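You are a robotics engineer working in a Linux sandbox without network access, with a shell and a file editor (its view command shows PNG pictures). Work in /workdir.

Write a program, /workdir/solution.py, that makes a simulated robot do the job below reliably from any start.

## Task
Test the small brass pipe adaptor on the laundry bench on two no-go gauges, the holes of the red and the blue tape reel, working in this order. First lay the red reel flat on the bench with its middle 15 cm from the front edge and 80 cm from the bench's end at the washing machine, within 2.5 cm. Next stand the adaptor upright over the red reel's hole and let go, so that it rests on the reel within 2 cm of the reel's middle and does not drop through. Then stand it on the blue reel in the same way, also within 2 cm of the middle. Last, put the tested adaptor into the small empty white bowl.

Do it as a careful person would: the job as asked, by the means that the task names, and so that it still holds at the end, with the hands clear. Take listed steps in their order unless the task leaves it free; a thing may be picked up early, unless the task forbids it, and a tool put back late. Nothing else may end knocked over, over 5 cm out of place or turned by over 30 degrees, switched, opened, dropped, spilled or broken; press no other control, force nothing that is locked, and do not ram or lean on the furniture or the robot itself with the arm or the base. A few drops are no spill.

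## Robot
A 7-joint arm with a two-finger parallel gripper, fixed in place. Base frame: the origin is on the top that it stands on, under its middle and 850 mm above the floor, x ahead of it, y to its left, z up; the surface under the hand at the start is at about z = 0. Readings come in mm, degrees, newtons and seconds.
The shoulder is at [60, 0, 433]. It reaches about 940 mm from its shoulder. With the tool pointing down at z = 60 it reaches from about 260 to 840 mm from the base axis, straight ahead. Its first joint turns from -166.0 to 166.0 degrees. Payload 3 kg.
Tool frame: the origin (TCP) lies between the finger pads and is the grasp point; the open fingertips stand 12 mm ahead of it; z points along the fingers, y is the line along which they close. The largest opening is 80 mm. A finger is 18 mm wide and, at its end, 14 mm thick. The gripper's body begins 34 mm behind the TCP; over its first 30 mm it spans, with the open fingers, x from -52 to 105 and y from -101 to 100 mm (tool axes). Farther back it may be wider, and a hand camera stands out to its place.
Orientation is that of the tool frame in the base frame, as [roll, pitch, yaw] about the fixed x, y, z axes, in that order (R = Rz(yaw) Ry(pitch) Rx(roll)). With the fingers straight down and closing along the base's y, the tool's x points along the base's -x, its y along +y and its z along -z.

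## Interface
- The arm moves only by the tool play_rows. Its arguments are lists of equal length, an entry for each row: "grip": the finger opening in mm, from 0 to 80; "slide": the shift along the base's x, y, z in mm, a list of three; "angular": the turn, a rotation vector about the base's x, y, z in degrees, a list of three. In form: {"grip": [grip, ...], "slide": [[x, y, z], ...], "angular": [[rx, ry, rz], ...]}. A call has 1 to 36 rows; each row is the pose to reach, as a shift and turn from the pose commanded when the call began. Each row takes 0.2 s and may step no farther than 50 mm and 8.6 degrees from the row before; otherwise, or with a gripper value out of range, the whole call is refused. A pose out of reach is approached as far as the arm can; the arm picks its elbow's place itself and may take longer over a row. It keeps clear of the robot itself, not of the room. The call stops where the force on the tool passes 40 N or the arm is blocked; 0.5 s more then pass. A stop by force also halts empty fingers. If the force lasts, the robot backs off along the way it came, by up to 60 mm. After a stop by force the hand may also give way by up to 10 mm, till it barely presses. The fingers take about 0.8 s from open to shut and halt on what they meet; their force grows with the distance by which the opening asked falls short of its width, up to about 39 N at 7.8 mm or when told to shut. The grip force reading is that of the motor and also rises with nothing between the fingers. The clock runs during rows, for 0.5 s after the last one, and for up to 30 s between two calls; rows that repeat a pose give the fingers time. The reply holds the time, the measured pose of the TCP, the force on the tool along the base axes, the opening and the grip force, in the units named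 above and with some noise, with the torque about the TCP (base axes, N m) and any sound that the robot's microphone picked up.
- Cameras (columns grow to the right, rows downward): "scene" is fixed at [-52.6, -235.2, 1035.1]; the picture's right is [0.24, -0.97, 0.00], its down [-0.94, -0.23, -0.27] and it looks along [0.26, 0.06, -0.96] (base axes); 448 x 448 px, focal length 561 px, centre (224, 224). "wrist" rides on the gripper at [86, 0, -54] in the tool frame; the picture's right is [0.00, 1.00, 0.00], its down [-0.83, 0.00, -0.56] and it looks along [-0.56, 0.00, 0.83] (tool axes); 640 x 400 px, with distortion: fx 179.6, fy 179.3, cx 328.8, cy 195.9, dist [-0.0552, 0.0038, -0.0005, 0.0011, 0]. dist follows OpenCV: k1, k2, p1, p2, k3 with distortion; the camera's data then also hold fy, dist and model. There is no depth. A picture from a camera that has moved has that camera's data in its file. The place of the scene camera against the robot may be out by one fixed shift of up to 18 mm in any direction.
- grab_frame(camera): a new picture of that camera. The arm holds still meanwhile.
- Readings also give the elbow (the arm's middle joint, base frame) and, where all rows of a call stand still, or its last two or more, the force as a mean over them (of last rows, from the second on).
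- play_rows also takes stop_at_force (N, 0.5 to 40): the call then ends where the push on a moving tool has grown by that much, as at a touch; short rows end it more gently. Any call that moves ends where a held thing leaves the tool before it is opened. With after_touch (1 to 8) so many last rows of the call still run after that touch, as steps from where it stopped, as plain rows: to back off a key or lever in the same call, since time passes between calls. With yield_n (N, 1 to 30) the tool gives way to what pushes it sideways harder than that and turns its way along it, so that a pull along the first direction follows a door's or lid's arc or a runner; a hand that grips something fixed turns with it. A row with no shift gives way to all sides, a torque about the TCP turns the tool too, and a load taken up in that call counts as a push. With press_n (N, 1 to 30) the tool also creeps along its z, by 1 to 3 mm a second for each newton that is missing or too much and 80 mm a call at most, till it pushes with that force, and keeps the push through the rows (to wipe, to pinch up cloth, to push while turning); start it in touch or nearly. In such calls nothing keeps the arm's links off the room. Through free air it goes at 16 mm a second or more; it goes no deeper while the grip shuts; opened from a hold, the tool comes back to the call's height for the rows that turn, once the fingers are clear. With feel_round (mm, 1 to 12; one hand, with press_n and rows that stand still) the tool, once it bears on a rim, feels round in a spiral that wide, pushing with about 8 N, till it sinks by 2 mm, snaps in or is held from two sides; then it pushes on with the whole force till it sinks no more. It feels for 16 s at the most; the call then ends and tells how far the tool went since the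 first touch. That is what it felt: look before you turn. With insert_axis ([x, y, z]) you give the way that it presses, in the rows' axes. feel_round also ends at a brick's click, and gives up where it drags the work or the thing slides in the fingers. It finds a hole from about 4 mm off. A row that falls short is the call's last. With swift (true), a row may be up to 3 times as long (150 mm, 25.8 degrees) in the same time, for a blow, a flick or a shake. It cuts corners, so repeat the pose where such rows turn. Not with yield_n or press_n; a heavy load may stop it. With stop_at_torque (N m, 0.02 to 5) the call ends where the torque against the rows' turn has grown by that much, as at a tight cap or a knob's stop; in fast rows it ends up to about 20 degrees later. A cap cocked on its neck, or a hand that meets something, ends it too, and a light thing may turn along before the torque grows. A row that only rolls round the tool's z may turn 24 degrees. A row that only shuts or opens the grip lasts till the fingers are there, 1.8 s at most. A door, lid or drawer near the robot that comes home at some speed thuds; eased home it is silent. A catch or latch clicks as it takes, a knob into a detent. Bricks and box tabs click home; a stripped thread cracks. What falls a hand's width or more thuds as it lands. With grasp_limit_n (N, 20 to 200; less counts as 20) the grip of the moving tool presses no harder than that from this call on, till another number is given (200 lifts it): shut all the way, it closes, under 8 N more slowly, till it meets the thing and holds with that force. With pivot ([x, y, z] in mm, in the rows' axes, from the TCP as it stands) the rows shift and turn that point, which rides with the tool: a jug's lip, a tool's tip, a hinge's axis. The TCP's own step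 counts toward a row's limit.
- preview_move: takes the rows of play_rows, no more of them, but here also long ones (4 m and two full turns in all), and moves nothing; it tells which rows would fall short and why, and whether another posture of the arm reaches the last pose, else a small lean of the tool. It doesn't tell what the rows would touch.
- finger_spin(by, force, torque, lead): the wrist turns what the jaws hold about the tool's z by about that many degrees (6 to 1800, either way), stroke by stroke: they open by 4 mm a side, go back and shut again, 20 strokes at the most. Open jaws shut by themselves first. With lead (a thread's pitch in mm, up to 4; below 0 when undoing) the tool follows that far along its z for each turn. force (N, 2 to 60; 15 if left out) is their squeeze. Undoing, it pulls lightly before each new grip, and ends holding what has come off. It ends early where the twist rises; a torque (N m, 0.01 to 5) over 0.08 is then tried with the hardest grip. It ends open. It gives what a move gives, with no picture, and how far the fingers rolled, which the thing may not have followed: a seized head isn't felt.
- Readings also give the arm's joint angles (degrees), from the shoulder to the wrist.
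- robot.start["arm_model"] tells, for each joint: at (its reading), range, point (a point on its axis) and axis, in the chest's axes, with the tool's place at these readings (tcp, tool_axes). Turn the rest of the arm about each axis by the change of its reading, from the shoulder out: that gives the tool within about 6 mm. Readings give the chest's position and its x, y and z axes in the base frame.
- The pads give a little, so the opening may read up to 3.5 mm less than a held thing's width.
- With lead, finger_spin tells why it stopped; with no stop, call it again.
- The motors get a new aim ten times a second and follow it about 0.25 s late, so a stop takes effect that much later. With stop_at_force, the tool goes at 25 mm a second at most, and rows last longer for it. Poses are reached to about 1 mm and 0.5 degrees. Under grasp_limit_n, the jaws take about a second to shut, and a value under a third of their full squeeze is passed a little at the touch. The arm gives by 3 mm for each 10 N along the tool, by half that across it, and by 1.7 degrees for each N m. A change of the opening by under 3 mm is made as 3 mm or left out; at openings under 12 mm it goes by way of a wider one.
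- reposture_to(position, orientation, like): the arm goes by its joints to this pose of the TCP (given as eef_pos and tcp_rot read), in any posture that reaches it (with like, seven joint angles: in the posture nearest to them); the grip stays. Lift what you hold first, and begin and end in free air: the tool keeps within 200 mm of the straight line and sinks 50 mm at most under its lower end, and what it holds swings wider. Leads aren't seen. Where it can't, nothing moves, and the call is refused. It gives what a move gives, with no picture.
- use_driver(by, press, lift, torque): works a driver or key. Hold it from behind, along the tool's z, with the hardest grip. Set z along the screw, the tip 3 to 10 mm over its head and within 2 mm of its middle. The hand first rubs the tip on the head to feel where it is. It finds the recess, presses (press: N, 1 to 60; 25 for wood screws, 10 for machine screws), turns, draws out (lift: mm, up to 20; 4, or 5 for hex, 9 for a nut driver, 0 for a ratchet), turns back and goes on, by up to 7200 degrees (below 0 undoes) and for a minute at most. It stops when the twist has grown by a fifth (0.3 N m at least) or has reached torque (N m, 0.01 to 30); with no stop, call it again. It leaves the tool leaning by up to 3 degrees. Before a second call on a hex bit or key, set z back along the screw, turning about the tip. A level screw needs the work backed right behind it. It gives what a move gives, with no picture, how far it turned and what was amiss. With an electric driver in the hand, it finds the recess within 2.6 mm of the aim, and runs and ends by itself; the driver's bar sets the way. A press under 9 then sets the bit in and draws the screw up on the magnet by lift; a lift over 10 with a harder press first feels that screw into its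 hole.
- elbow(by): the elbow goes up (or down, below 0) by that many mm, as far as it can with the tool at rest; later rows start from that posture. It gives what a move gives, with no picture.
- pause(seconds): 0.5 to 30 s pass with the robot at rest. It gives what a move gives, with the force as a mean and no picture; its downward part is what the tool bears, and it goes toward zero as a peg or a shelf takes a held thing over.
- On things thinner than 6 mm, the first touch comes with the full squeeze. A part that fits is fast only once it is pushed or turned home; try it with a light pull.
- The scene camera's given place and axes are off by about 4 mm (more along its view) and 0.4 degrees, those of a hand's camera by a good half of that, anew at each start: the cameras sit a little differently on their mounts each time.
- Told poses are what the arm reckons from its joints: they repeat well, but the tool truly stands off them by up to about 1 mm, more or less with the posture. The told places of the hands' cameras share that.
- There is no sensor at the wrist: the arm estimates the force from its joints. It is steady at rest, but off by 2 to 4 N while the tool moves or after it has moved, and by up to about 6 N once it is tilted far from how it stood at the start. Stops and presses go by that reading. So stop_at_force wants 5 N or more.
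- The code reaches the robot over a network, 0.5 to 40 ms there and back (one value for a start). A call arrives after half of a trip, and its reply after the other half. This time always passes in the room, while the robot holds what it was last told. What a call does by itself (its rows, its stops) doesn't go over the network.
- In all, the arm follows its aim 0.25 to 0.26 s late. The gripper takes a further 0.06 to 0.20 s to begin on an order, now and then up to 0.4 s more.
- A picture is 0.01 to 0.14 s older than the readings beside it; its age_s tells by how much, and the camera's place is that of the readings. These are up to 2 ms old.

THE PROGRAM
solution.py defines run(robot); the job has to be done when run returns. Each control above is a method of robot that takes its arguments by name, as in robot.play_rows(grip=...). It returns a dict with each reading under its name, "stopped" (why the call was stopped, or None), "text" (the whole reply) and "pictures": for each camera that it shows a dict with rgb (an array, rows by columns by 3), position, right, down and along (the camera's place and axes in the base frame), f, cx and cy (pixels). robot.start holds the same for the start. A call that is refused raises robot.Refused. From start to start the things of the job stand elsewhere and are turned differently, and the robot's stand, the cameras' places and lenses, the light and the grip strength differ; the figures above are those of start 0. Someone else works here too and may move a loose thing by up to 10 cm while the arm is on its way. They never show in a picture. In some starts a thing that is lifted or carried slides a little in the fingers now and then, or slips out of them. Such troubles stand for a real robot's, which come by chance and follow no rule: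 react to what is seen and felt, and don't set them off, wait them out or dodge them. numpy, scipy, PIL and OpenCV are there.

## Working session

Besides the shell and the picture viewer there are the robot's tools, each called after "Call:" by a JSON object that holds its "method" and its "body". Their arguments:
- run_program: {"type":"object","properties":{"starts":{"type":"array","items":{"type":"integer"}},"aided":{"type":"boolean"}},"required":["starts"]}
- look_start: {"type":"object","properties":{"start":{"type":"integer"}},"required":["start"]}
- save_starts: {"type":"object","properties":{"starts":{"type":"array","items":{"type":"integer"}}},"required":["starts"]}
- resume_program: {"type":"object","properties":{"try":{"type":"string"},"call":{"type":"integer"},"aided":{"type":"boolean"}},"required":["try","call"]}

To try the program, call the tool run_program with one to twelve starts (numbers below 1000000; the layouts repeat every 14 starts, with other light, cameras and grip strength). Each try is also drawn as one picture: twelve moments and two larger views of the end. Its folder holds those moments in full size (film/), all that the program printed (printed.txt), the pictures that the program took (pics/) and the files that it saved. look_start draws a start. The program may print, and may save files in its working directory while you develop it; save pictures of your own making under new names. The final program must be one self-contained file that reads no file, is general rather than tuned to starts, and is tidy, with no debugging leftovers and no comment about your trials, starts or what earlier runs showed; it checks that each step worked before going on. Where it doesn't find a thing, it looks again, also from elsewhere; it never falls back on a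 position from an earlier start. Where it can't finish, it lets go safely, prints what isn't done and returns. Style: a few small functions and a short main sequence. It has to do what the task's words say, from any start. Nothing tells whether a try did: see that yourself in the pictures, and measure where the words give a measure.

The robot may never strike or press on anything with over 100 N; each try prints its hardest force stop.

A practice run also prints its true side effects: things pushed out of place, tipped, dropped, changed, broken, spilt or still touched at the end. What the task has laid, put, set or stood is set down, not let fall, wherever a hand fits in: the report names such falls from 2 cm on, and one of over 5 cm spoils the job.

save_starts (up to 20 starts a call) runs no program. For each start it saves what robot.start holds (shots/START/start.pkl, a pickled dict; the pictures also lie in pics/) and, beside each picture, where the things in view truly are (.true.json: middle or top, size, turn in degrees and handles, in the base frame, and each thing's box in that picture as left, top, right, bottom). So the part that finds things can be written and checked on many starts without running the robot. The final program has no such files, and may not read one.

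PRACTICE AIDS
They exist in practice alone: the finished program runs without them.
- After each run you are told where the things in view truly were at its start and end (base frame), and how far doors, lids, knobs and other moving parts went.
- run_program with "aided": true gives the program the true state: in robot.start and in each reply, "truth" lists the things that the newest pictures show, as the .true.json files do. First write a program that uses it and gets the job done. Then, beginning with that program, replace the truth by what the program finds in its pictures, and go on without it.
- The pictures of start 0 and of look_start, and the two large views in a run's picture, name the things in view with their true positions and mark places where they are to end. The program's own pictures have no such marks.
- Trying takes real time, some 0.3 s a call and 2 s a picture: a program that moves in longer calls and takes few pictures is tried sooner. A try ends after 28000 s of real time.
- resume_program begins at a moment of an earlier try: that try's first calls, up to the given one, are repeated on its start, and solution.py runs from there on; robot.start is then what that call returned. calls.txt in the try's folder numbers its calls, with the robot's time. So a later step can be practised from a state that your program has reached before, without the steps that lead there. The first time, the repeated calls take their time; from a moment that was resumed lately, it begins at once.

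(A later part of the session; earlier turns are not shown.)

Call:
{"method": "run_program", "body": {"starts": [8,0,19,8,0,4]}}

```text
start 8: the program ran to its end; ended at 16 s after 12 calls; force stops 0; side effects: none; picture: runs/018_start8/film.png
truly, at the start (base frame, mm): thread tape reel middle [29.0, -646.0, 8.0], turned 80.0 degrees; laundry bench top [220.0, -505.0, 0.0], turned -90.0 degrees; brass pipe fitting middle [-8.0, -562.0, 17.0], turned 33.0 degrees; thread tape reel middle [63.0, -569.0, 8.0], turned -89.0 degrees; small bowl middle [24.0, -342.0, 33.0], turned 9.0 degrees
truly, at the end (base frame, mm): thread tape reel middle [29.0, -646.0, 8.0], turned 80.0 degrees; laundry bench top [220.0, -505.0, 0.0], turned -90.0 degrees; brass pipe fitting middle [-8.0, -562.0, 17.0], turned 33.0 degrees; thread tape reel middle [63.0, -569.0, 8.0], turned -89.0 degrees; small bowl middle [24.0, -342.0, 33.0], turned 9.0 degrees; finger ring middle [150.0, -360.0, 4.0], turned -90.0 degrees; bangle middle [180.0, -280.0, 4.0], turned -90.0 degrees; rechargeable battery middle [175.0, -456.0, 7.0], turned -90.0 degrees; right arm of the reading glasses middle [181.0, -129.0, 15.0], turned to -0.0 degrees (shut 0.0, open 92.0); reading glasses middle [175.0, -130.0, 8.0], turned -86.0 degrees; rechargeable battery middle [160.0, -536.0, 7.0], turned -90.0 degrees; ultrasonic start button middle [286.0, -164.0, 33.0], slid to -0.0 (shut 0.0, open 3.0); ultrasonic bath lid middle [357.0, -230.0, 136.0], turned to -0.0 degrees (shut 0.0, open 105.0); ultrasonic bath middle [360.0, -230.0, 66.0], turned -90.0 degrees; stain brush middle [165.0, -630.0, 17.0], turned -82.0 degrees; battery charger middle [330.0, -530.0, 16.0],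 turned -90.0 degrees
truly, parts that move: right charger spring contact slides from 0 (shut) to 4 (open) mm: -0 at the start, -0 to -0 on the way, -0 at the end; left charger spring contact slides from 0 (shut) to 4 (open) mm: -0 at the start, -0 to -0 on the way, -0 at the end; ultrasonic bath lid turns from 0 (shut) to 105 (open) degrees: -0 at the start, -0 to -0 on the way, -0 at the end; right arm of the reading glasses turns from 0 (shut) to 92 (open) degrees: -0 at the start, -0 to -0 on the way, -0 at the end; left arm of the reading glasses turns from 0 (shut) to 92 (open) degrees: -0 at the start, -0 to -0 on the way, -0 at the end; ultrasonic start button slides from 0 (shut) to 3 (open) mm: -0 at the start, -0 to -0 on the way, -0 at the end
bowl [  26. -342.   64.] first [  16. -336.   64.] 12

start 0: the program ran to its end; ended at 36 s after 27 calls; force stops 0; side effects: none; picture: runs/018_start0/film.png
truly, at the start (base frame, mm): thread tape reel middle [366.0, -402.0, 8.0], turned -129.0 degrees; laundry bench top [442.0, -131.0, 0.0], turned -45.0 degrees; brass pipe fitting middle [387.0, -472.0, 17.0], turned -46.0 degrees; thread tape reel middle [363.0, -292.0, 8.0], turned 136.0 degrees; small bowl middle [121.0, -200.0, 33.0], turned 87.0 degrees; ultrasonic bath lid middle [345.0, 161.0, 136.0], turned to -0.0 degrees (shut 0.0, open 105.0)
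truly, at the end (base frame, mm): thread tape reel middle [366.0, -402.0, 8.0], turned -129.0 degrees; laundry bench top [442.0, -131.0, 0.0], turned -45.0 degrees; brass pipe fitting middle [387.0, -472.0, 17.0], turned -46.0 degrees; thread tape reel middle [363.0, -292.0, 8.0], turned 136.0 degrees; small bowl middle [122.0, -217.0, 33.0], turned 82.0 degrees; finger ring middle [290.0, -78.0, 4.0], turned -45.0 degrees; bangle middle [255.0, 0.0, 4.0], turned -45.0 degrees; rechargeable battery middle [375.0, -128.0, 7.0], turned -45.0 degrees; reading glasses middle [145.0, 103.0, 8.0], turned -41.0 degrees; stain brush middle [491.0, -258.0, 17.0], turned -37.0 degrees; ultrasonic start button middle [248.0, 157.0, 33.0], slid to -0.0 (shut 0.0, open 3.0); left charger spring contact middle [497.0, -77.0, 23.0], slid to -0.0 (shut 0.0, open 4.0); ultrasonic bath lid middle [345.0, 161.0, 136.0], turned to -0.0 degrees (shut 0.0, open 105.0); ultrasonic bath middle [346.0, 163.0, 66.0], turned -45.0 degrees
truly, parts that move: ultrasonic bath lid turns from 0 (shut) to 105 (open) degrees: -0 at the start, -0 to -0 on the way, -0 at the end; right charger spring contact slides from 0 (shut) to 4 (open) mm: -0 at the start, -0 to -0 on the way, -0 at the end; left charger spring contact slides from 0 (shut) to 4 (open) mm: -0 at the start, -0 to -0 on the way, -0 at the end; dosing scale tare button slides from 0 (shut) to 2 (open) mm: -0 at the start, -0 to -0 on the way, -0 at the end; washing liquid dispenser pump slides from 0 (shut) to 13 (open) mm: -0 at the start, -0 to -0 on the way, -0 at the end; ultrasonic start button slides from 0 (shut) to 3 (open) mm: -0 at the start, -0 to -0 on the way, -0 at the end; right arm of the reading glasses turns from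 0 (shut) to 92 (open) degrees: -0 at the start, -0 to -0 on the way, -0 at the end; left arm of the reading glasses turns from 0 (shut) to 92 (open) degrees: -0 at the start, -0 to -0 on the way, -0 at the end
bowl [ 172. -264.   64.] first [ 116. -200.   64.] 85
pushed to [ 121. -218.   64.]

start 19: the program ran to its end; ended at 17 s after 12 calls; force stops 0; side effects: none; picture: runs/018_start19/film.png
truly, at the start (base frame, mm): thread tape reel middle [359.0, 378.0, 8.0], turned -36.0 degrees; laundry bench top [576.0, 265.0, 0.0], turned -135.0 degrees; brass pipe fitting middle [491.0, 538.0, 17.0], turned -171.0 degrees; thread tape reel middle [436.0, 323.0, 8.0], turned 122.0 degrees; small bowl middle [561.0, 647.0, 33.0], turned -165.0 degrees
truly, at the end (base frame, mm): thread tape reel middle [359.0, 378.0, 8.0], turned -36.0 degrees; brass pipe fitting middle [491.0, 538.0, 17.0], turned -171.0 degrees; thread tape reel middle [436.0, 323.0, 8.0], turned 122.0 degrees; small bowl middle [561.0, 647.0, 33.0], turned -165.0 degrees; finger ring middle [629.0, 417.0, 4.0], turned -135.0 degrees; bangle middle [707.0, 453.0, 4.0], turned -135.0 degrees; right arm of the reading glasses middle [814.0, 558.0, 15.0], turned to -0.0 degrees (shut 0.0, open 92.0); reading glasses middle [810.0, 562.0, 8.0], turned -131.0 degrees; left arm of the reading glasses middle [814.0, 558.0, 9.0], turned to -0.0 degrees (shut 0.0, open 92.0); rechargeable battery middle [512.0, 286.0, 7.0], turned -135.0 degrees; ultrasonic start button middle [864.0, 459.0, 33.0], slid to -0.0 (shut 0.0, open 3.0); ultrasonic bath lid middle [868.0, 362.0, 136.0], turned to -0.0 degrees (shut 0.0, open 105.0); stain brush middle [449.0, 216.0, 17.0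], turned -127.0 degrees; ultrasonic bath middle [870.0, 361.0, 66.0], turned -135.0 degrees; left charger spring contact middle [630.0, 210.0, 23.0], slid to -0.0 (shut 0.0, open 4.0)
truly, parts that move: dosing scale tare button slides from 0 (shut) to 2 (open) mm: -0 at the start, -0 to -0 on the way, -0 at the end; right charger spring contact slides from 0 (shut) to 4 (open) mm: -0 at the start, -0 to -0 on the way, -0 at the end; right arm of the reading glasses turns from 0 (shut) to 92 (open) degrees: -0 at the start, -0 to -0 on the way, -0 at the end; left arm of the reading glasses turns from 0 (shut) to 92 (open) degrees: -0 at the start, -0 to -0 on the way, -0 at the end; ultrasonic start button slides from 0 (shut) to 3 (open) mm: -0 at the start, -0 to -0 on the way, -0 at the end; ultrasonic bath lid turns from 0 (shut) to 105 (open) degrees: -0 at the start, -0 to -0 on the way, -0 at the end; left charger spring contact slides from 0 (shut) to 4 (open) mm: -0 at the start, -0 to -0 on the way, -0 at the end
bowl [559. 646.  64.] first [557. 644.  64.] 3

start 4: the program ran to its end; ended at 16 s after 12 calls; force stops 0; side effects: none; picture: runs/018_start4/film.png
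truly, at the start (base frame, mm): thread tape reel middle [325.0, 285.0, 8.0], turned 179.0 degrees; laundry bench top [576.0, 265.0, 0.0], turned -135.0 degrees; brass pipe fitting middle [388.0, 511.0, 17.0], turned -102.0 degrees; thread tape reel middle [433.0, 320.0, 8.0], turned 89.0 degrees; small bowl middle [570.0, 533.0, 33.0], turned -60.0 degrees; stain brush middle [449.0, 216.0, 17.0], turned -127.0 degrees; rechargeable battery middle [512.0, 286.0, 7.0], turned -135.0 degrees; rechargeable battery middle [579.0, 332.0, 7.0], turned -135.0 degrees; olive soap bar middle [375.0, 134.0, 15.0], turned -141.0 degrees; finger ring middle [629.0, 417.0, 4.0], turned -135.0 degrees; battery charger middle [636.0, 170.0, 16.0], turned -135.0 degrees; dosing cup middle [304.0, 35.0, 49.0], turned -135.0 degrees; bangle middle [707.0, 453.0, 4.0], turned -135.0 degrees
truly, at the end (base frame, mm): thread tape reel middle [325.0, 285.0, 8.0], turned 179.0 degrees; laundry bench top [576.0, 265.0, 0.0], turned -135.0 degrees; brass pipe fitting middle [388.0, 511.0, 17.0], turned -102.0 degrees; thread tape reel middle [433.0, 320.0, 8.0], turned 89.0 degrees; small bowl middle [570.0, 533.0, 33.0], turned -60.0 degrees; finger ring middle [629.0, 417.0, 4.0], turned -135.0 degrees; bangle middle [707.0, 453.0, 4.0], turned -135.0 degrees; rechargeable battery middle [579.0, 332.0, 7.0], turned -135.0 degrees; rechargeable battery middle [512.0, 286.0, 7.0], turned -135.0 degrees; reading glasses middle [810.0, 562.0, 8.0], turned -131.0 degrees; left arm of the reading glasses middle [814.0, 558.0, 9.0], turned to -0.0 degrees (shut 0.0, open 92.0); stain brush middle [449.0, 216.0, 17.0], turned -127.0 degrees; left charger spring contact middle [630.0, 210.0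, 23.0], slid to -0.0 (shut 0.0, open 4.0); top mending drawer middle [503.0, 403.0, -194.0], slid to 0.0 (shut 0.0, open 430.0); ultrasonic bath lid middle [868.0, 362.0, 136.0], turned to -0.0 degrees (shut 0.0, open 105.0); ultrasonic bath middle [870.0, 361.0, 66.0], turned -135.0 degrees
truly, parts that move: dosing scale tare button slides from 0 (shut) to 2 (open) mm: -0 at the start, -0 to -0 on the way, -0 at the end; washing liquid dispenser pump slides from 0 (shut) to 13 (open) mm: -0 at the start, -0 to -0 on the way, -0 at the end; left arm of the reading glasses turns from 0 (shut) to 92 (open) degrees: -0 at the start, -0 to -0 on the way, -0 at the end; ultrasonic bath lid turns from 0 (shut) to 105 (open) degrees: -0 at the start, -0 to -0 on the way, -0 at the end; top mending drawer slides from 0 (shut) to 430 (open) mm: 0 at the start, 0 to 0 on the way, 0 at the end; left charger spring contact slides from 0 (shut) to 4 (open) mm: -0 at the start, -0 to -0 on the way, -0 at the end
bowl [565. 531.  64.] first [581. 531.  64.] 16
```

```bash
cd /workdir && cat core.py hook.py > solution.py; cp core.py core_v2.py
```

```text
(no output)
```

Call:
{"method": "run_program", "body": {"starts": [40,41,42,43,44,45,46,47,48,49,50,51], "aided": true}}

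```text
start 40: the program ran to its end; ended at 140 s after 111 calls; force stops 0; side effects: none; picture: runs/019_start40/film.png
truly, at the start (base frame, mm): thread tape reel middle [304.0, 389.0, 8.0], turned 173.0 degrees; laundry bench top [612.0, 301.0, 0.0], turned -135.0 degrees; brass pipe fitting middle [366.0, 313.0, 17.0], turned -98.0 degrees; thread tape reel middle [442.0, 384.0, 8.0], turned 8.0 degrees; small bowl middle [588.0, 652.0, 33.0], turned 127.0 degrees
truly, at the end (base frame, mm): thread tape reel middle [480.0, 480.0, 8.0], turned -176.0 degrees; laundry bench top [612.0, 301.0, 0.0], turned -135.0 degrees; brass pipe fitting middle [590.0, 654.0, 21.0], turned -26.0 degrees; thread tape reel middle [442.0, 384.0, 8.0], turned 8.0 degrees; small bowl middle [588.0, 652.0, 33.0], turned 127.0 degrees; rechargeable battery middle [547.0, 322.0, 7.0], turned -135.0 degrees; rechargeable battery middle [615.0, 368.0, 7.0], turned -135.0 degrees; stain brush middle [484.0, 251.0, 17.0], turned -127.0 degrees; finger ring middle [665.0, 453.0, 4.0], turned -135.0 degrees; olive soap bar middle [410.0, 170.0, 15.0], turned -141.0 degrees; left charger spring contact middle [665.0, 246.0, 23.0], slid to -0.0 (shut 0.0, open 4.0); bangle middle [742.0, 488.0, 4.0], turned -135.0 degrees; right charger spring contact middle [631.0, 212.0, 23.0], slid to -0.0 (shut 0.0, open 4.0); battery charger middle [672.0, 205.0, 16.0], turned -135.0 degrees; dosing cup middle [339.0, 71.0, 49.0], turned -135.0 degrees; reading glasses middle [845.0, 598.0, 8.0], turned -131.0 degrees
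truly, parts that move: dosing scale tare button slides from 0 (shut) to 2 (open) mm: -0 at the start, -0 to -0 on the way, -0 at the end; washing liquid dispenser pump slides from 0 (shut) to 13 (open) mm: -0 at the start, -0 to -0 on the way, -0 at the end; ultrasonic bath lid turns from 0 (shut) to 105 (open) degrees: -0 at the start, -0 to -0 on the way, -0 at the end; right arm of the reading glasses turns from 0 (shut) to 92 (open) degrees: -0 at the start, -0 to -0 on the way, -0 at the end; left arm of the reading glasses turns from 0 (shut) to 92 (open) degrees: -0 at the start, -0 to -0 on the way, -0 at the end; ultrasonic start button slides from 0 (shut) to 3 (open) mm: -0 at the start, -0 to -0 on the way, -0 at the end; left charger spring contact slides from 0 (shut) to 4 (open) mm: -0 at the start, -0 to -0 on the way, -0 at the end; right charger spring contact slides from 0 (shut) to 4 (open) mm: -0 at the start, -0 to -0 on the way, -0 at the end
Done: measure out the red reel's place
Done: lay the red reel there
Done: stand the adaptor on the red reel
Done: stand the adaptor on the blue reel
Done: put the adaptor into the bowl
Done: see that the red reel is still at its place

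start 41: the program ran to its end; ended at 142 s after 112 calls; force stops 0; side effects: none; picture: runs/019_start41/film.png
truly, at the start (base frame, mm): thread tape reel middle [337.0, 337.0, 8.0], turned -131.0 degrees; laundry bench top [576.0, 265.0, 0.0], turned -135.0 degrees; brass pipe fitting middle [463.0, 605.0, 17.0], turned -158.0 degrees; thread tape reel middle [477.0, 353.0, 8.0], turned 42.0 degrees; small bowl middle [613.0, 578.0, 33.0], turned -84.0 degrees; washing liquid dispenser pump middle [410.0, -212.0, 202.0], slid to -0.0 (shut 0.0, open 13.0); dosing scale tare button middle [431.0, -56.0, 19.0], slid to -0.0 (shut 0.0, open 2.0); dosing scale middle [530.0, -78.0, 9.0], turned -135.0 degrees; battery charger plug middle [769.0, -48.0, 210.0], turned -135.0 degrees; dosing cup middle [304.0, 35.0, 49.0], turned -135.0 degrees; olive soap bar middle [375.0, 134.0, 15.0], turned -141.0 degrees; washing liquid dispenser middle [417.0, -219.0, 87.0], turned -135.0 degrees; stain brush middle [449.0, 216.0, 17.0], turned -127.0 degrees; battery charger middle [636.0, 170.0, 16.0], turned -135.0 degrees; battery charger cord middle [745.0, 12.0, 44.0]; rechargeable battery middle [512.0, 286.0, 7.0], turned -135.0 degrees
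truly, at the end (base frame, mm): thread tape reel middle [433.0, 432.0, 8.0], turned -112.0 degrees; laundry bench top [576.0, 265.0, 0.0], turned -135.0 degrees; brass pipe fitting middle [612.0, 581.0, 21.0], turned -46.0 degrees; thread tape reel middle [477.0, 353.0, 8.0], turned 42.0 degrees; small bowl middle [613.0, 578.0, 33.0], turned -84.0 degrees; rechargeable battery middle [512.0, 286.0, 7.0], turned -135.0 degrees; stain brush middle [449.0, 216.0, 17.0], turned -127.0 degrees; rechargeable battery middle [579.0, 332.0, 7.0], turned -135.0 degrees; finger ring middle [629.0, 417.0, 4.0], turned -135.0 degrees; olive soap bar middle [375.0, 134.0, 15.0], turned -141.0 degrees; left charger spring contact middle [630.0, 210.0, 23.0], slid to -0.0 (shut 0.0, open 4.0); right charger spring contact middle [596.0, 176.0, 23.0], slid to -0.0 (shut 0.0, open 4.0); bangle middle [707.0, 453.0, 4.0], turned -135.0 degrees; battery charger middle [636.0, 170.0, 16.0], turned -135.0 degrees; dosing cup middle [304.0, 35.0, 49.0], turned -135.0 degrees; reading glasses middle [810.0, 562.0, 8.0], turned -131.0 degrees
truly, parts that move: washing liquid dispenser pump slides from 0 (shut) to 13 (open) mm: -0 at the start, -0 to -0 on the way, -0 at the end; dosing scale tare button slides from 0 (shut) to 2 (open) mm: -0 at the start, -0 to -0 on the way, -0 at the end; right charger spring contact slides from 0 (shut) to 4 (open) mm: -0 at the start, -0 to -0 on the way, -0 at the end; right arm of the reading glasses turns from 0 (shut) to 92 (open) degrees: -0 at the start, -0 to -0 on the way, -0 at the end; left arm of the reading glasses turns from 0 (shut) to 92 (open) degrees: -0 at the start, -0 to -0 on the way, -0 at the end; ultrasonic start button slides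 from 0 (shut) to 3 (open) mm: -0 at the start, -0 to -0 on the way, -0 at the end; left charger spring contact slides from 0 (shut) to 4 (open) mm: -0 at the start, -0 to -0 on the way, -0 at the end; top mending drawer slides from 0 (shut) to 430 (open) mm: 0 at the start, 0 to 0 on the way, 0 at the end
Done: measure out the red reel's place
Done: lay the red reel there
Done: stand the adaptor on the red reel
Done: stand the adaptor on the blue reel
Done: put the adaptor into the bowl
Done: see that the red reel is still at its place

start 42: the program ran to its end; ended at 141 s after 112 calls; force stops 0; side effects: none; picture: runs/019_start42/film.png
truly, at the start (base frame, mm): thread tape reel middle [366.0, -402.0, 8.0], turned -129.0 degrees; laundry bench top [442.0, -131.0, 0.0], turned -45.0 degrees; brass pipe fitting middle [387.0, -472.0, 17.0], turned -46.0 degrees; thread tape reel middle [363.0, -292.0, 8.0], turned 136.0 degrees; small bowl middle [121.0, -200.0, 33.0], turned 87.0 degrees; ultrasonic bath lid middle [345.0, 161.0, 136.0], turned to -0.0 degrees (shut 0.0, open 105.0)
truly, at the end (base frame, mm): thread tape reel middle [257.0, -256.0, 8.0], turned -128.0 degrees; laundry bench top [442.0, -131.0, 0.0], turned -45.0 degrees; brass pipe fitting middle [94.0, -186.0, 17.0], turned -176.0 degrees; thread tape reel middle [362.0, -292.0, 8.0], turned 135.0 degrees; small bowl middle [120.0, -200.0, 33.0], turned 87.0 degrees; finger ring middle [290.0, -78.0, 4.0], turned -45.0 degrees; rechargeable battery middle [375.0, -128.0, 7.0], turned -45.0 degrees; rechargeable battery middle [421.0, -195.0, 7.0], turned -45.0 degrees; bangle middle [255.0, 0.0, 4.0], turned -45.0 degrees; stain brush middle [491.0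, -258.0, 17.0], turned -37.0 degrees; left charger spring contact middle [497.0, -77.0, 23.0], slid to -0.0 (shut 0.0, open 4.0); top mending drawer middle [305.0, -205.0, -194.0], slid to 0.0 (shut 0.0, open 430.0); right arm of the reading glasses middle [149.0, 107.0, 15.0], turned to -0.0 degrees (shut 0.0, open 92.0); reading glasses middle [145.0, 103.0, 8.0], turned -41.0 degrees; battery charger middle [537.0, -71.0, 16.0], turned -45.0 degrees; olive soap bar middle [573.0, -332.0, 15.0], turned -51.0 degrees
truly, parts that move: ultrasonic bath lid turns from 0 (shut) to 105 (open) degrees: -0 at the start, -0 to -0 on the way, -0 at the end; right charger spring contact slides from 0 (shut) to 4 (open) mm: -0 at the start, -0 to -0 on the way, -0 at the end; left charger spring contact slides from 0 (shut) to 4 (open) mm: -0 at the start, -0 to -0 on the way, -0 at the end; top mending drawer slides from 0 (shut) to 430 (open) mm: 0 at the start, 0 to 0 on the way, 0 at the end; washing liquid dispenser pump slides from 0 (shut) to 13 (open) mm: -0 at the start, -0 to -0 on the way, -0 at the end; dosing scale tare button slides from 0 (shut) to 2 (open) mm: -0 at the start, -0 to -0 on the way, -0 at the end; right arm of the reading glasses turns from 0 (shut) to 92 (open) degrees: -0 at the start, -0 to -0 on the way, -0 at the end; ultrasonic start button slides from 0 (shut) to 3 (open) mm: -0 at the start, -0 to -0 on the way, -0 at the end
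Done: measure out the red reel's place
Done: lay the red reel there
Done: stand the adaptor on the red reel
Done: stand the adaptor on the blue reel
Done: put the adaptor into the bowl
Done: see that the red reel is still at its place

start 43: the program ran to its end; ended at 142 s after 111 calls; force stops 0; side effects: none; picture: runs/019_start43/film.png
truly, at the start (base frame, mm): thread tape reel middle [505.0, 33.0, 8.0], turned -79.0 degrees; laundry bench top [645.0, -220.0, 0.0], turned 180.0 degrees; brass pipe fitting middle [803.0, -22.0, 17.0], turned -125.0 degrees; thread tape reel middle [600.0, -60.0, 8.0], turned 180.0 degrees; small bowl middle [942.0, 54.0, 33.0], turned 41.0 degrees; olive soap bar middle [410.0, -170.0, 15.0], turned 174.0 degrees; dosing cup middle [290.0, -190.0, 49.0], turned 180.0 degrees; stain brush middle [520.0, -165.0, 17.0], turned -172.0 degrees; rechargeable battery middle [614.0, -160.0, 7.0], turned 180.0 degrees
truly, at the end (base frame, mm): thread tape reel middle [663.0, 1.0, 8.0], turned -73.0 degrees; laundry bench top [645.0, -220.0, 0.0], turned 180.0 degrees; brass pipe fitting middle [915.0, 45.0, 17.0], turned -75.0 degrees; thread tape reel middle [600.0, -60.0, 8.0], turned 180.0 degrees; small bowl middle [942.0, 54.0, 33.0], turned 41.0 degrees; rechargeable battery middle [614.0, -160.0, 7.0], turned 180.0 degrees; rechargeable battery middle [694.0, -175.0, 7.0], turned 180.0 degrees; stain brush middle [520.0, -165.0, 17.0], turned -172.0 degrees; finger ring middle [790.0, -150.0, 4.0], turned 180.0 degrees; olive soap bar middle [410.0, -170.0, 15.0], turned 174.0 degrees; left charger spring contact middle [644.0, -297.0, 23.0], slid to -0.0 (shut 0.0, open 4.0); right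 charger spring contact middle [596.0, -297.0, 23.0], slid to -0.0 (shut 0.0, open 4.0); bangle middle [870.0, -180.0, 4.0], turned 180.0 degrees; battery charger middle [620.0, -330.0, 16.0], turned 180.0 degrees; dosing cup middle [290.0, -190.0, 49.0], turned 180.0 degrees; reading glasses middle [1020.0, -175.0, 8.0], turned -176.0 degrees
truly, parts that move: dosing scale tare button slides from 0 (shut) to 2 (open) mm: -0 at the start, -0 to -0 on the way, -0 at the end; washing liquid dispenser pump slides from 0 (shut) to 13 (open) mm: -0 at the start, -0 to -0 on the way, -0 at the end; right arm of the reading glasses turns from 0 (shut) to 92 (open) degrees: -0 at the start, -0 to -0 on the way, -0 at the end; left arm of the reading glasses turns from 0 (shut) to 92 (open) degrees: -0 at the start, -0 to -0 on the way, -0 at the end; ultrasonic start button slides from 0 (shut) to 3 (open) mm: -0 at the start, -0 to -0 on the way, -0 at the end; ultrasonic bath lid turns from 0 (shut) to 105 (open) degrees: -0 at the start, -0 to -0 on the way, -0 at the end; left charger spring contact slides from 0 (shut) to 4 (open) mm: -0 at the start, -0 to -0 on the way, -0 at the end; right charger spring contact slides from 0 (shut) to 4 (open) mm: -0 at the start, -0 to -0 on the way, -0 at the end
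Done: measure out the red reel's place
Done: lay the red reel there
Done: stand the adaptor on the red reel
Done: stand the adaptor on the blue reel
Done: put the adaptor into the bowl
Done: see that the red reel is still at its place

start 44: the program ran to its end; ended at 149 s after 124 calls; force stops 0; side effects: none; picture: runs/019_start44/film.png
truly, at the start (base frame, mm): thread tape reel middle [324.0, 337.0, 8.0], turned -127.0 degrees; laundry bench top [576.0, 265.0, 0.0], turned -135.0 degrees; brass pipe fitting middle [342.0, 503.0, 17.0], turned -105.0 degrees; thread tape reel middle [431.0, 346.0, 8.0], turned -135.0 degrees; small bowl middle [509.0, 604.0, 33.0], turned -164.0 degrees; stain brush middle [449.0, 216.0, 17.0], turned -127.0 degrees; rechargeable battery middle [512.0, 286.0, 7.0], turned -135.0 degrees; rechargeable battery middle [579.0, 332.0, 7.0], turned -135.0 degrees
truly, at the end (base frame, mm): thread tape reel middle [449.0, 441.0, 8.0], turned -139.0 degrees; laundry bench top [576.0, 265.0, 0.0], turned -135.0 degrees; brass pipe fitting middle [505.0, 606.0, 21.0], turned 8.0 degrees; thread tape reel middle [431.0, 348.0, 8.0], turned -134.0 degrees; small bowl middle [509.0, 604.0, 33.0], turned -164.0 degrees; rechargeable battery middle [512.0, 286.0, 7.0], turned -135.0 degrees; rechargeable battery middle [579.0, 332.0, 7.0], turned -135.0 degrees; stain brush middle [449.0, 216.0, 17.0], turned -127.0 degrees; finger ring middle [629.0, 417.0, 4.0], turned -135.0 degrees; olive soap bar middle [375.0, 134.0, 15.0], turned -141.0 degrees; left charger spring contact middle [630.0, 210.0, 23.0], slid to -0.0 (shut 0.0, open 4.0); bangle middle [707.0, 453.0, 4.0], turned -135.0 degrees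; right charger spring contact middle [596.0, 176.0, 23.0], slid to -0.0 (shut 0.0, open 4.0); battery charger middle [636.0, 170.0, 16.0], turned -135.0 degrees; dosing cup middle [304.0, 35.0, 49.0], turned -135.0 degrees
truly, parts that move: dosing scale tare button slides from 0 (shut) to 2 (open) mm: -0 at the start, -0 to -0 on the way, -0 at the end; washing liquid dispenser pump slides from 0 (shut) to 13 (open) mm: -0 at the start, -0 to -0 on the way, -0 at the end; right charger spring contact slides from 0 (shut) to 4 (open) mm: -0 at the start, -0 to -0 on the way, -0 at the end; right arm of the reading glasses turns from 0 (shut) to 92 (open) degrees: -0 at the start, -0 to -0 on the way, -0 at the end; left arm of the reading glasses turns from 0 (shut) to 92 (open) degrees: -0 at the start, -0 to -0 on the way, -0 at the end; left charger spring contact slides from 0 (shut) to 4 (open) mm: -0 at the start, -0 to -0 on the way, -0 at the end; top mending drawer slides from 0 (shut) to 430 (open) mm: 0 at the start, 0 to 0 on the way, 0 at the end
Done: measure out the red reel's place
Done: lay the red reel there
Setback: the adaptor has been moved
Done: stand the adaptor on the red reel
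Done: stand the adaptor on the blue reel
Done: put the adaptor into the bowl
Done: see that the red reel is still at its place

start 45: the program ran to its end; ended at 140 s after 111 calls; force stops 0; side effects: none; picture: runs/019_start45/film.png
truly, at the start (base frame, mm): thread tape reel middle [297.0, 364.0, 8.0], turned -49.0 degrees; laundry bench top [576.0, 265.0, 0.0], turned -135.0 degrees; brass pipe fitting middle [308.0, 449.0, 17.0], turned 80.0 degrees; thread tape reel middle [431.0, 347.0, 8.0], turned -135.0 degrees; small bowl middle [677.0, 628.0, 33.0], turned -12.0 degrees; washing liquid dispenser pump middle [410.0, -212.0, 202.0], slid to -0.0 (shut 0.0, open 13.0); battery charger plug middle [769.0, -48.0, 210.0], turned -135.0 degrees; dosing scale tare button middle [431.0, -56.0, 19.0], slid to -0.0 (shut 0.0, open 2.0); dosing cup middle [304.0, 35.0, 49.0], turned -135.0 degrees; dosing scale middle [530.0, -78.0, 9.0], turned -135.0 degrees; olive soap bar middle [375.0, 134.0, 15.0], turned -141.0 degrees; washing liquid dispenser middle [417.0, -219.0, 87.0], turned -135.0 degrees; stain brush middle [449.0, 216.0, 17.0], turned -127.0 degrees; battery charger middle [636.0, 170.0, 16.0], turned -135.0 degrees; battery charger cord middle [745.0, 12.0, 44.0]; liquid detergent bottle cap middle [368.0, -339.0, 192.0], turned -135.0 degrees
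truly, at the end (base frame, mm): thread tape reel middle [439.0, 439.0, 8.0], turned -57.0 degrees; laundry bench top [576.0, 265.0, 0.0], turned -135.0 degrees; brass pipe fitting middle [661.0, 606.0, 17.0], turned 167.0 degrees; thread tape reel middle [431.0, 346.0, 8.0], turned -135.0 degrees; small bowl middle [677.0, 627.0, 33.0], turned -12.0 degrees; rechargeable battery middle [512.0, 286.0, 7.0], turned -135.0 degrees; rechargeable battery middle [579.0, 332.0, 7.0], turned -135.0 degrees; stain brush middle [449.0, 216.0, 17.0], turned -127.0 degrees; finger ring middle [629.0, 417.0, 4.0], turned -135.0 degrees; olive soap bar middle [375.0, 134.0, 15.0], turned -141.0 degrees; left charger spring contact middle [630.0, 210.0, 23.0], slid to -0.0 (shut 0.0, open 4.0); right charger spring contact middle [596.0, 176.0, 23.0], slid to -0.0 (shut 0.0, open 4.0); bangle middle [707.0, 453.0, 4.0], turned -135.0 degrees; battery charger middle [636.0, 170.0, 16.0], turned -135.0 degrees; dosing cup middle [304.0, 35.0, 49.0], turned -135.0 degrees; reading glasses middle [810.0, 562.0, 8.0], turned -131.0 degrees
truly, parts that move: washing liquid dispenser pump slides from 0 (shut) to 13 (open) mm: -0 at the start, -0 to -0 on the way, -0 at the end; dosing scale tare button slides from 0 (shut) to 2 (open) mm: -0 at the start, -0 to -0 on the way, -0 at the end; right charger spring contact slides from 0 (shut) to 4 (open) mm: -0 at the start, -0 to -0 on the way, -0 at the end; right arm of the reading glasses turns from 0 (shut) to 92 (open) degrees: -0 at the start, -0 to -0 on the way, -0 at the end; left arm of the reading glasses turns from 0 (shut) to 92 (open) degrees: -0 at the start, -0 to -0 on the way, -0 at the end; ultrasonic start button slides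 from 0 (shut) to 3 (open) mm: -0 at the start, -0 to -0 on the way, -0 at the end; ultrasonic bath lid turns from 0 (shut) to 105 (open) degrees: -0 at the start, -0 to -0 on the way, -0 at the end; left charger spring contact slides from 0 (shut) to 4 (open) mm: -0 at the start, -0 to -0 on the way, -0 at the end
Done: measure out the red reel's place
Done: lay the red reel there
Done: stand the adaptor on the red reel
Done: stand the adaptor on the blue reel
Done: put the adaptor into the bowl
Done: see that the red reel is still at its place

start 46: the program ran to its end; ended at 149 s after 114 calls; force stops 0; side effects: none; picture: runs/019_start46/film.png
truly, at the start (base frame, mm): thread tape reel middle [325.0, 285.0, 8.0], turned 179.0 degrees; laundry bench top [576.0, 265.0, 0.0], turned -135.0 degrees; brass pipe fitting middle [388.0, 511.0, 17.0], turned -102.0 degrees; thread tape reel middle [433.0, 320.0, 8.0], turned 89.0 degrees; small bowl middle [570.0, 533.0, 33.0], turned -59.0 degrees; stain brush middle [449.0, 216.0, 17.0], turned -127.0 degrees; rechargeable battery middle [512.0, 286.0, 7.0], turned -135.0 degrees; olive soap bar middle [375.0, 134.0, 15.0], turned -141.0 degrees
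truly, at the end (base frame, mm): thread tape reel middle [440.0, 434.0, 8.0], turned 20.0 degrees; laundry bench top [576.0, 265.0, 0.0], turned -135.0 degrees; brass pipe fitting middle [570.0, 535.0, 21.0], turned -24.0 degrees; thread tape reel middle [433.0, 320.0, 8.0], turned 89.0 degrees; small bowl middle [570.0, 533.0, 33.0], turned -59.0 degrees; rechargeable battery middle [512.0, 286.0, 7.0], turned -135.0 degrees; rechargeable battery middle [579.0, 332.0, 7.0], turned -135.0 degrees; stain brush middle [449.0, 216.0, 17.0], turned -127.0 degrees; finger ring middle [629.0, 417.0, 4.0], turned -135.0 degrees; olive soap bar middle [375.0, 134.0, 15.0], turned -141.0 degrees; left charger spring contact middle [630.0, 210.0, 23.0], slid to -0.0 (shut 0.0, open 4.0); right charger spring contact middle [596.0, 176.0, 23.0], slid to -0.0 (shut 0.0, open 4.0); bangle middle [707.0, 453.0, 4.0], turned -135.0 degrees; battery charger middle [636.0, 170.0, 16.0], turned -135.0 degrees; dosing cup middle [304.0, 35.0, 49.0], turned -135.0 degrees; reading glasses middle [810.0, 562.0, 8.0], turned -131.0 degrees
truly, parts that move: dosing scale tare button slides from 0 (shut) to 2 (open) mm: -0 at the start, -0 to -0 on the way, -0 at the end; washing liquid dispenser pump slides from 0 (shut) to 13 (open) mm: -0 at the start, -0 to -0 on the way, -0 at the end; right charger spring contact slides from 0 (shut) to 4 (open) mm: -0 at the start, -0 to -0 on the way, -0 at the end; left charger spring contact slides from 0 (shut) to 4 (open) mm: -0 at the start, -0 to -0 on the way, -0 at the end; top mending drawer slides from 0 (shut) to 430 (open) mm: 0 at the start, 0 to 0 on the way, 0 at the end
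Done: measure out the red reel's place
Done: lay the red reel there
Done: stand the adaptor on the red reel
Done: stand the adaptor on the blue reel
Done: put the adaptor into the bowl
Done: see that the red reel is still at its place

start 47: the program ran to its end; ended at 141 s after 111 calls; force stops 0; side effects: none; picture: runs/019_start47/film.png
truly, at the start (base frame, mm): thread tape reel middle [358.0, 378.0, 8.0], turned -36.0 degrees; laundry bench top [576.0, 265.0, 0.0], turned -135.0 degrees; brass pipe fitting middle [491.0, 538.0, 17.0], turned -171.0 degrees; thread tape reel middle [436.0, 323.0, 8.0], turned 122.0 degrees; small bowl middle [561.0, 647.0, 33.0], turned -165.0 degrees; stain brush middle [449.0, 216.0, 17.0], turned -127.0 degrees; olive soap bar middle [375.0, 134.0, 15.0], turned -141.0 degrees; rechargeable battery middle [512.0, 286.0, 7.0], turned -135.0 degrees; dosing cup middle [304.0, 35.0, 49.0], turned -135.0 degrees; rechargeable battery middle [579.0, 332.0, 7.0], turned -135.0 degrees
truly, at the end (base frame, mm): thread tape reel middle [435.0, 436.0, 8.0], turned 12.0 degrees; laundry bench top [576.0, 265.0, 0.0], turned -135.0 degrees; brass pipe fitting middle [560.0, 639.0, 21.0], turned -111.0 degrees; thread tape reel middle [436.0, 323.0, 8.0], turned 122.0 degrees; small bowl middle [561.0, 647.0, 33.0], turned -165.0 degrees; rechargeable battery middle [512.0, 286.0, 7.0], turned -135.0 degrees; rechargeable battery middle [579.0, 332.0, 7.0], turned -135.0 degrees; stain brush middle [449.0, 216.0, 17.0], turned -127.0 degrees; finger ring middle [629.0, 417.0, 4.0], turned -135.0 degrees; olive soap bar middle [375.0, 134.0, 15.0], turned -141.0 degrees; left charger spring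 contact middle [630.0, 210.0, 23.0], slid to -0.0 (shut 0.0, open 4.0); right charger spring contact middle [596.0, 176.0, 23.0], slid to -0.0 (shut 0.0, open 4.0); bangle middle [707.0, 453.0, 4.0], turned -135.0 degrees; battery charger middle [636.0, 170.0, 16.0], turned -135.0 degrees; dosing cup middle [304.0, 35.0, 49.0], turned -135.0 degrees; reading glasses middle [810.0, 562.0, 8.0], turned -131.0 degrees
truly, parts that move: dosing scale tare button slides from 0 (shut) to 2 (open) mm: -0 at the start, -0 to -0 on the way, -0 at the end; washing liquid dispenser pump slides from 0 (shut) to 13 (open) mm: -0 at the start, -0 to -0 on the way, -0 at the end; right charger spring contact slides from 0 (shut) to 4 (open) mm: -0 at the start, -0 to -0 on the way, -0 at the end; left charger spring contact slides from 0 (shut) to 4 (open) mm: -0 at the start, -0 to -0 on the way, -0 at the end; right arm of the reading glasses turns from 0 (shut) to 92 (open) degrees: -0 at the start, -0 to -0 on the way, -0 at the end; left arm of the reading glasses turns from 0 (shut) to 92 (open) degrees: -0 at the start, -0 to -0 on the way, -0 at the end; ultrasonic start button slides from 0 (shut) to 3 (open) mm: -0 at the start, -0 to -0 on the way, -0 at the end; ultrasonic bath lid turns from 0 (shut) to 105 (open) degrees: -0 at the start, -0 to -0 on the way, -0 at the end
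Done: measure out the red reel's place
Done: lay the red reel there
Done: stand the adaptor on the red reel
Done: stand the adaptor on the blue reel
Done: put the adaptor into the bowl
Done: see that the red reel is still at its place

start 48: the program ran to its end; ended at 144 s after 116 calls; force stops 0; side effects: none; picture: runs/019_start48/film.png
truly, at the start (base frame, mm): thread tape reel middle [318.0, 389.0, 8.0], turned -135.0 degrees; laundry bench top [612.0, 301.0, 0.0], turned -135.0 degrees; brass pipe fitting middle [240.0, 339.0, 17.0], turned 99.0 degrees; thread tape reel middle [456.0, 366.0, 8.0], turned -144.0 degrees; small bowl middle [616.0, 587.0, 33.0], turned -18.0 degrees; stain brush middle [484.0, 251.0, 17.0], turned -127.0 degrees; battery charger plug middle [805.0, -13.0, 210.0], turned -135.0 degrees; olive soap bar middle [410.0, 170.0, 15.0], turned -141.0 degrees; dosing cup middle [339.0, 71.0, 49.0], turned -135.0 degrees; washing liquid dispenser pump middle [446.0, -177.0, 202.0], slid to -0.0 (shut 0.0, open 13.0); battery charger middle [672.0, 205.0, 16.0], turned -135.0 degrees; dosing scale tare button middle [466.0, -20.0, 19.0], slid to -0.0 (shut 0.0, open 2.0); rechargeable battery middle [547.0, 322.0, 7.0], turned -135.0 degrees; dosing scale middle [566.0, -42.0, 9.0], turned -135.0 degrees; battery charger cord middle [781.0, 47.0, 44.0]; rechargeable battery middle [615.0, 368.0, 7.0], turned -135.0 degrees
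truly, at the end (base frame, mm): thread tape reel middle [474.0, 480.0, 8.0], turned -143.0 degrees; laundry bench top [612.0, 301.0, 0.0], turned -135.0 degrees; brass pipe fitting middle [613.0, 659.0, 17.0], turned 140.0 degrees; thread tape reel middle [456.0, 364.0, 8.0], turned -145.0 degrees; small bowl middle [638.0, 674.0, 33.0], turned -18.0 degrees; rechargeable battery middle [547.0, 322.0, 7.0], turned -135.0 degrees; rechargeable battery middle [615.0, 368.0, 7.0], turned -135.0 degrees; stain brush middle [484.0, 251.0, 17.0], turned -127.0 degrees; finger ring middle [665.0, 453.0, 4.0], turned -135.0 degrees; olive soap bar middle [410.0, 170.0, 15.0], turned -141.0 degrees; left charger spring contact middle [665.0, 246.0, 23.0], slid to -0.0 (shut 0.0, open 4.0); right charger spring contact middle [631.0, 212.0, 23.0], slid to -0.0 (shut 0.0, open 4.0); battery charger middle [672.0, 205.0, 16.0], turned -135.0 degrees; dosing cup middle [339.0, 71.0, 49.0], turned -135.0 degrees
truly, parts that move: washing liquid dispenser pump slides from 0 (shut) to 13 (open) mm: -0 at the start, -0 to -0 on the way, -0 at the end; dosing scale tare button slides from 0 (shut) to 2 (open) mm: -0 at the start, -0 to -0 on the way, -0 at the end; right arm of the reading glasses turns from 0 (shut) to 92 (open) degrees: -0 at the start, -0 to -0 on the way, -0 at the end; left arm of the reading glasses turns from 0 (shut) to 92 (open) degrees: -0 at the start, -0 to -0 on the way, -0 at the end; left charger spring contact slides from 0 (shut) to 4 (open) mm: -0 at the start, -0 to -0 on the way, -0 at the end; ultrasonic start button slides from 0 (shut) to 3 (open) mm: -0 at the start, -0 to -0 on the way, -0 at the end; right charger spring contact slides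 from 0 (shut) to 4 (open) mm: -0 at the start, -0 to -0 on the way, -0 at the end; top mending drawer slides from 0 (shut) to 430 (open) mm: 0 at the start, 0 to 0 on the way, 0 at the end
Done: measure out the red reel's place
Done: lay the red reel there
Done: stand the adaptor on the red reel
Done: stand the adaptor on the blue reel
Done: put the adaptor into the bowl
Done: see that the red reel is still at its place

start 49: the program ran to its end; ended at 140 s after 112 calls; force stops 0; side effects: none; picture: runs/019_start49/film.png
truly, at the start (base frame, mm): thread tape reel middle [330.0, 327.0, 8.0], turned 142.0 degrees; laundry bench top [576.0, 265.0, 0.0], turned -135.0 degrees; brass pipe fitting middle [365.0, 513.0, 17.0], turned 90.0 degrees; thread tape reel middle [438.0, 328.0, 8.0], turned 128.0 degrees; small bowl middle [575.0, 606.0, 33.0], turned -143.0 degrees; stain brush middle [449.0, 216.0, 17.0], turned -127.0 degrees; olive soap bar middle [375.0, 134.0, 15.0], turned -141.0 degrees
truly, at the end (base frame, mm): thread tape reel middle [436.0, 438.0, 8.0], turned 152.0 degrees; laundry bench top [576.0, 265.0, 0.0], turned -135.0 degrees; brass pipe fitting middle [573.0, 609.0, 21.0], turned 162.0 degrees; thread tape reel middle [438.0, 328.0, 8.0], turned 128.0 degrees; small bowl middle [575.0, 606.0, 33.0], turned -143.0 degrees; rechargeable battery middle [512.0, 286.0, 7.0], turned -135.0 degrees; rechargeable battery middle [579.0, 332.0, 7.0], turned -135.0 degrees; stain brush middle [449.0, 216.0, 17.0], turned -127.0 degrees; finger ring middle [629.0, 417.0, 4.0], turned -135.0 degrees; olive soap bar middle [375.0, 134.0, 15.0], turned -141.0 degrees; left charger spring contact middle [630.0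, 210.0, 23.0], slid to -0.0 (shut 0.0, open 4.0); right charger spring contact middle [596.0, 176.0, 23.0], slid to -0.0 (shut 0.0, open 4.0); bangle middle [707.0, 453.0, 4.0], turned -135.0 degrees; battery charger middle [636.0, 170.0, 16.0], turned -135.0 degrees; dosing cup middle [304.0, 35.0, 49.0], turned -135.0 degrees; reading glasses middle [810.0, 562.0, 8.0], turned -131.0 degrees
truly, parts that move: dosing scale tare button slides from 0 (shut) to 2 (open) mm: -0 at the start, -0 to -0 on the way, -0 at the end; right charger spring contact slides from 0 (shut) to 4 (open) mm: -0 at the start, -0 to -0 on the way, -0 at the end; ultrasonic bath lid turns from 0 (shut) to 105 (open) degrees: -0 at the start, -0 to -0 on the way, -0 at the end; right arm of the reading glasses turns from 0 (shut) to 92 (open) degrees: -0 at the start, -0 to -0 on the way, -0 at the end; left arm of the reading glasses turns from 0 (shut) to 92 (open) degrees: -0 at the start, -0 to -0 on the way, -0 at the end; left charger spring contact slides from 0 (shut) to 4 (open) mm: -0 at the start, -0 to -0 on the way, -0 at the end; top mending drawer slides from 0 (shut) to 430 (open) mm: 0 at the start, 0 to 0 on the way, 0 at the end
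Done: measure out the red reel's place
Done: lay the red reel there
Done: stand the adaptor on the red reel
Done: stand the adaptor on the blue reel
Done: put the adaptor into the bowl
Done: see that the red reel is still at its place

start 50: the program ran to its end; ended at 144 s after 114 calls; force stops 0; side effects: none; picture: runs/019_start50/film.png
truly, at the start (base frame, mm): thread tape reel middle [29.0, -646.0, 8.0], turned 80.0 degrees; laundry bench top [220.0, -505.0, 0.0], turned -90.0 degrees; brass pipe fitting middle [-8.0, -562.0, 17.0], turned 33.0 degrees; thread tape reel middle [63.0, -569.0, 8.0], turned -89.0 degrees; small bowl middle [24.0, -342.0, 33.0], turned 9.0 degrees; finger ring middle [150.0, -360.0, 4.0], turned -90.0 degrees; rechargeable battery middle [175.0, -456.0, 7.0], turned -90.0 degrees; rechargeable battery middle [160.0, -536.0, 7.0], turned -90.0 degrees; bangle middle [180.0, -280.0, 4.0], turned -90.0 degrees; stain brush middle [165.0, -630.0, 17.0], turned -82.0 degrees; ultrasonic bath lid middle [357.0, -230.0, 136.0], turned to -0.0 degrees (shut 0.0, open 105.0)
truly, at the end (base frame, mm): thread tape reel middle [2.0, -475.0, 8.0], turned 55.0 degrees; laundry bench top [220.0, -505.0, 0.0], turned -90.0 degrees; brass pipe fitting middle [24.0, -341.0, 21.0], turned 179.0 degrees; thread tape reel middle [63.0, -569.0, 8.0], turned -89.0 degrees; small bowl middle [24.0, -342.0, 33.0], turned 9.0 degrees; finger ring middle [150.0, -360.0, 4.0], turned -90.0 degrees; rechargeable battery middle [175.0, -456.0, 7.0], turned -90.0 degrees; rechargeable battery middle [160.0, -536.0, 7.0], turned -90.0 degrees; bangle middle [180.0, -280.0, 4.0], turned -90.0 degrees; stain brush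 middle [165.0, -630.0, 17.0], turned -82.0 degrees; left charger spring contact middle [297.0, -506.0, 23.0], slid to -0.0 (shut 0.0, open 4.0); right charger spring contact middle [297.0, -554.0, 23.0], slid to -0.0 (shut 0.0, open 4.0); battery charger middle [330.0, -530.0, 16.0], turned -90.0 degrees; olive soap bar middle [170.0, -740.0, 15.0], turned -96.0 degrees; right arm of the reading glasses middle [181.0, -129.0, 15.0], turned to -0.0 degrees (shut 0.0, open 92.0); reading glasses middle [175.0, -130.0, 8.0], turned -86.0 degrees
truly, parts that move: ultrasonic bath lid turns from 0 (shut) to 105 (open) degrees: -0 at the start, -0 to -0 on the way, -0 at the end; left charger spring contact slides from 0 (shut) to 4 (open) mm: -0 at the start, -0 to -0 on the way, -0 at the end; right charger spring contact slides from 0 (shut) to 4 (open) mm: -0 at the start, -0 to -0 on the way, -0 at the end; right arm of the reading glasses turns from 0 (shut) to 92 (open) degrees: -0 at the start, -0 to -0 on the way, -0 at the end; left arm of the reading glasses turns from 0 (shut) to 92 (open) degrees: -0 at the start, -0 to -0 on the way, -0 at the end; ultrasonic start button slides from 0 (shut) to 3 (open) mm: -0 at the start, -0 to -0 on the way, -0 at the end; dosing scale tare button slides from 0 (shut) to 2 (open) mm: -0 at the start, -0 to -0 on the way, -0 at the end
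Done: measure out the red reel's place
Done: lay the red reel there
Done: stand the adaptor on the red reel
Done: stand the adaptor on the blue reel
Done: put the adaptor into the bowl
Done: see that the red reel is still at its place

start 51: the program ran to its end; ended at 155 s after 125 calls; force stops 0; side effects: none; picture: runs/019_start51/film.png
truly, at the start (base frame, mm): thread tape reel middle [373.0, 407.0, 8.0], turned -139.0 degrees; laundry bench top [612.0, 301.0, 0.0], turned -135.0 degrees; brass pipe fitting middle [561.0, 419.0, 17.0], turned 155.0 degrees; thread tape reel middle [467.0, 382.0, 8.0], turned -135.0 degrees; small bowl middle [684.0, 630.0, 33.0], turned 95.0 degrees
truly, at the end (base frame, mm): thread tape reel middle [472.0, 476.0, 8.0], turned -111.0 degrees; laundry bench top [612.0, 301.0, 0.0], turned -135.0 degrees; brass pipe fitting middle [660.0, 612.0, 17.0], turned -38.0 degrees; thread tape reel middle [466.0, 380.0, 8.0], turned -136.0 degrees; small bowl middle [683.0, 629.0, 33.0], turned 95.0 degrees; rechargeable battery middle [547.0, 322.0, 7.0], turned -135.0 degrees; rechargeable battery middle [615.0, 368.0, 7.0], turned -135.0 degrees; stain brush middle [484.0, 251.0, 17.0], turned -127.0 degrees; finger ring middle [665.0, 453.0, 4.0], turned -135.0 degrees; olive soap bar middle [410.0, 170.0, 15.0], turned -141.0 degrees; left charger spring contact middle [665.0, 246.0, 23.0], slid to -0.0 (shut 0.0, open 4.0); right charger spring contact middle [631.0, 212.0, 23.0], slid to -0.0 (shut 0.0, open 4.0); bangle middle [742.0, 488.0, 4.0], turned -135.0 degrees; battery charger middle [672.0, 205.0, 16.0], turned -135.0 degrees; dosing cup middle [339.0, 71.0, 49.0], turned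 -135.0 degrees; reading glasses middle [845.0, 598.0, 8.0], turned -131.0 degrees
truly, parts that move: dosing scale tare button slides from 0 (shut) to 2 (open) mm: -0 at the start, -0 to -0 on the way, -0 at the end; washing liquid dispenser pump slides from 0 (shut) to 13 (open) mm: -0 at the start, -0 to -0 on the way, -0 at the end; right charger spring contact slides from 0 (shut) to 4 (open) mm: -0 at the start, -0 to -0 on the way, -0 at the end; right arm of the reading glasses turns from 0 (shut) to 92 (open) degrees: -0 at the start, -0 to -0 on the way, -0 at the end; left arm of the reading glasses turns from 0 (shut) to 92 (open) degrees: -0 at the start, -0 to -0 on the way, -0 at the end; ultrasonic start button slides from 0 (shut) to 3 (open) mm: -0 at the start, -0 to -0 on the way, -0 at the end; ultrasonic bath lid turns from 0 (shut) to 105 (open) degrees: -0 at the start, -0 to -0 on the way, -0 at the end; left charger spring contact slides from 0 (shut) to 4 (open) mm: -0 at the start, -0 to -0 on the way, -0 at the end
Done: measure out the red reel's place
Done: lay the red reel there
Setback: the adaptor has been moved
Done: stand the adaptor on the red reel
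Done: stand the adaptor on the blue reel
Done: put the adaptor into the bowl
Done: see that the red reel is still at its place
```

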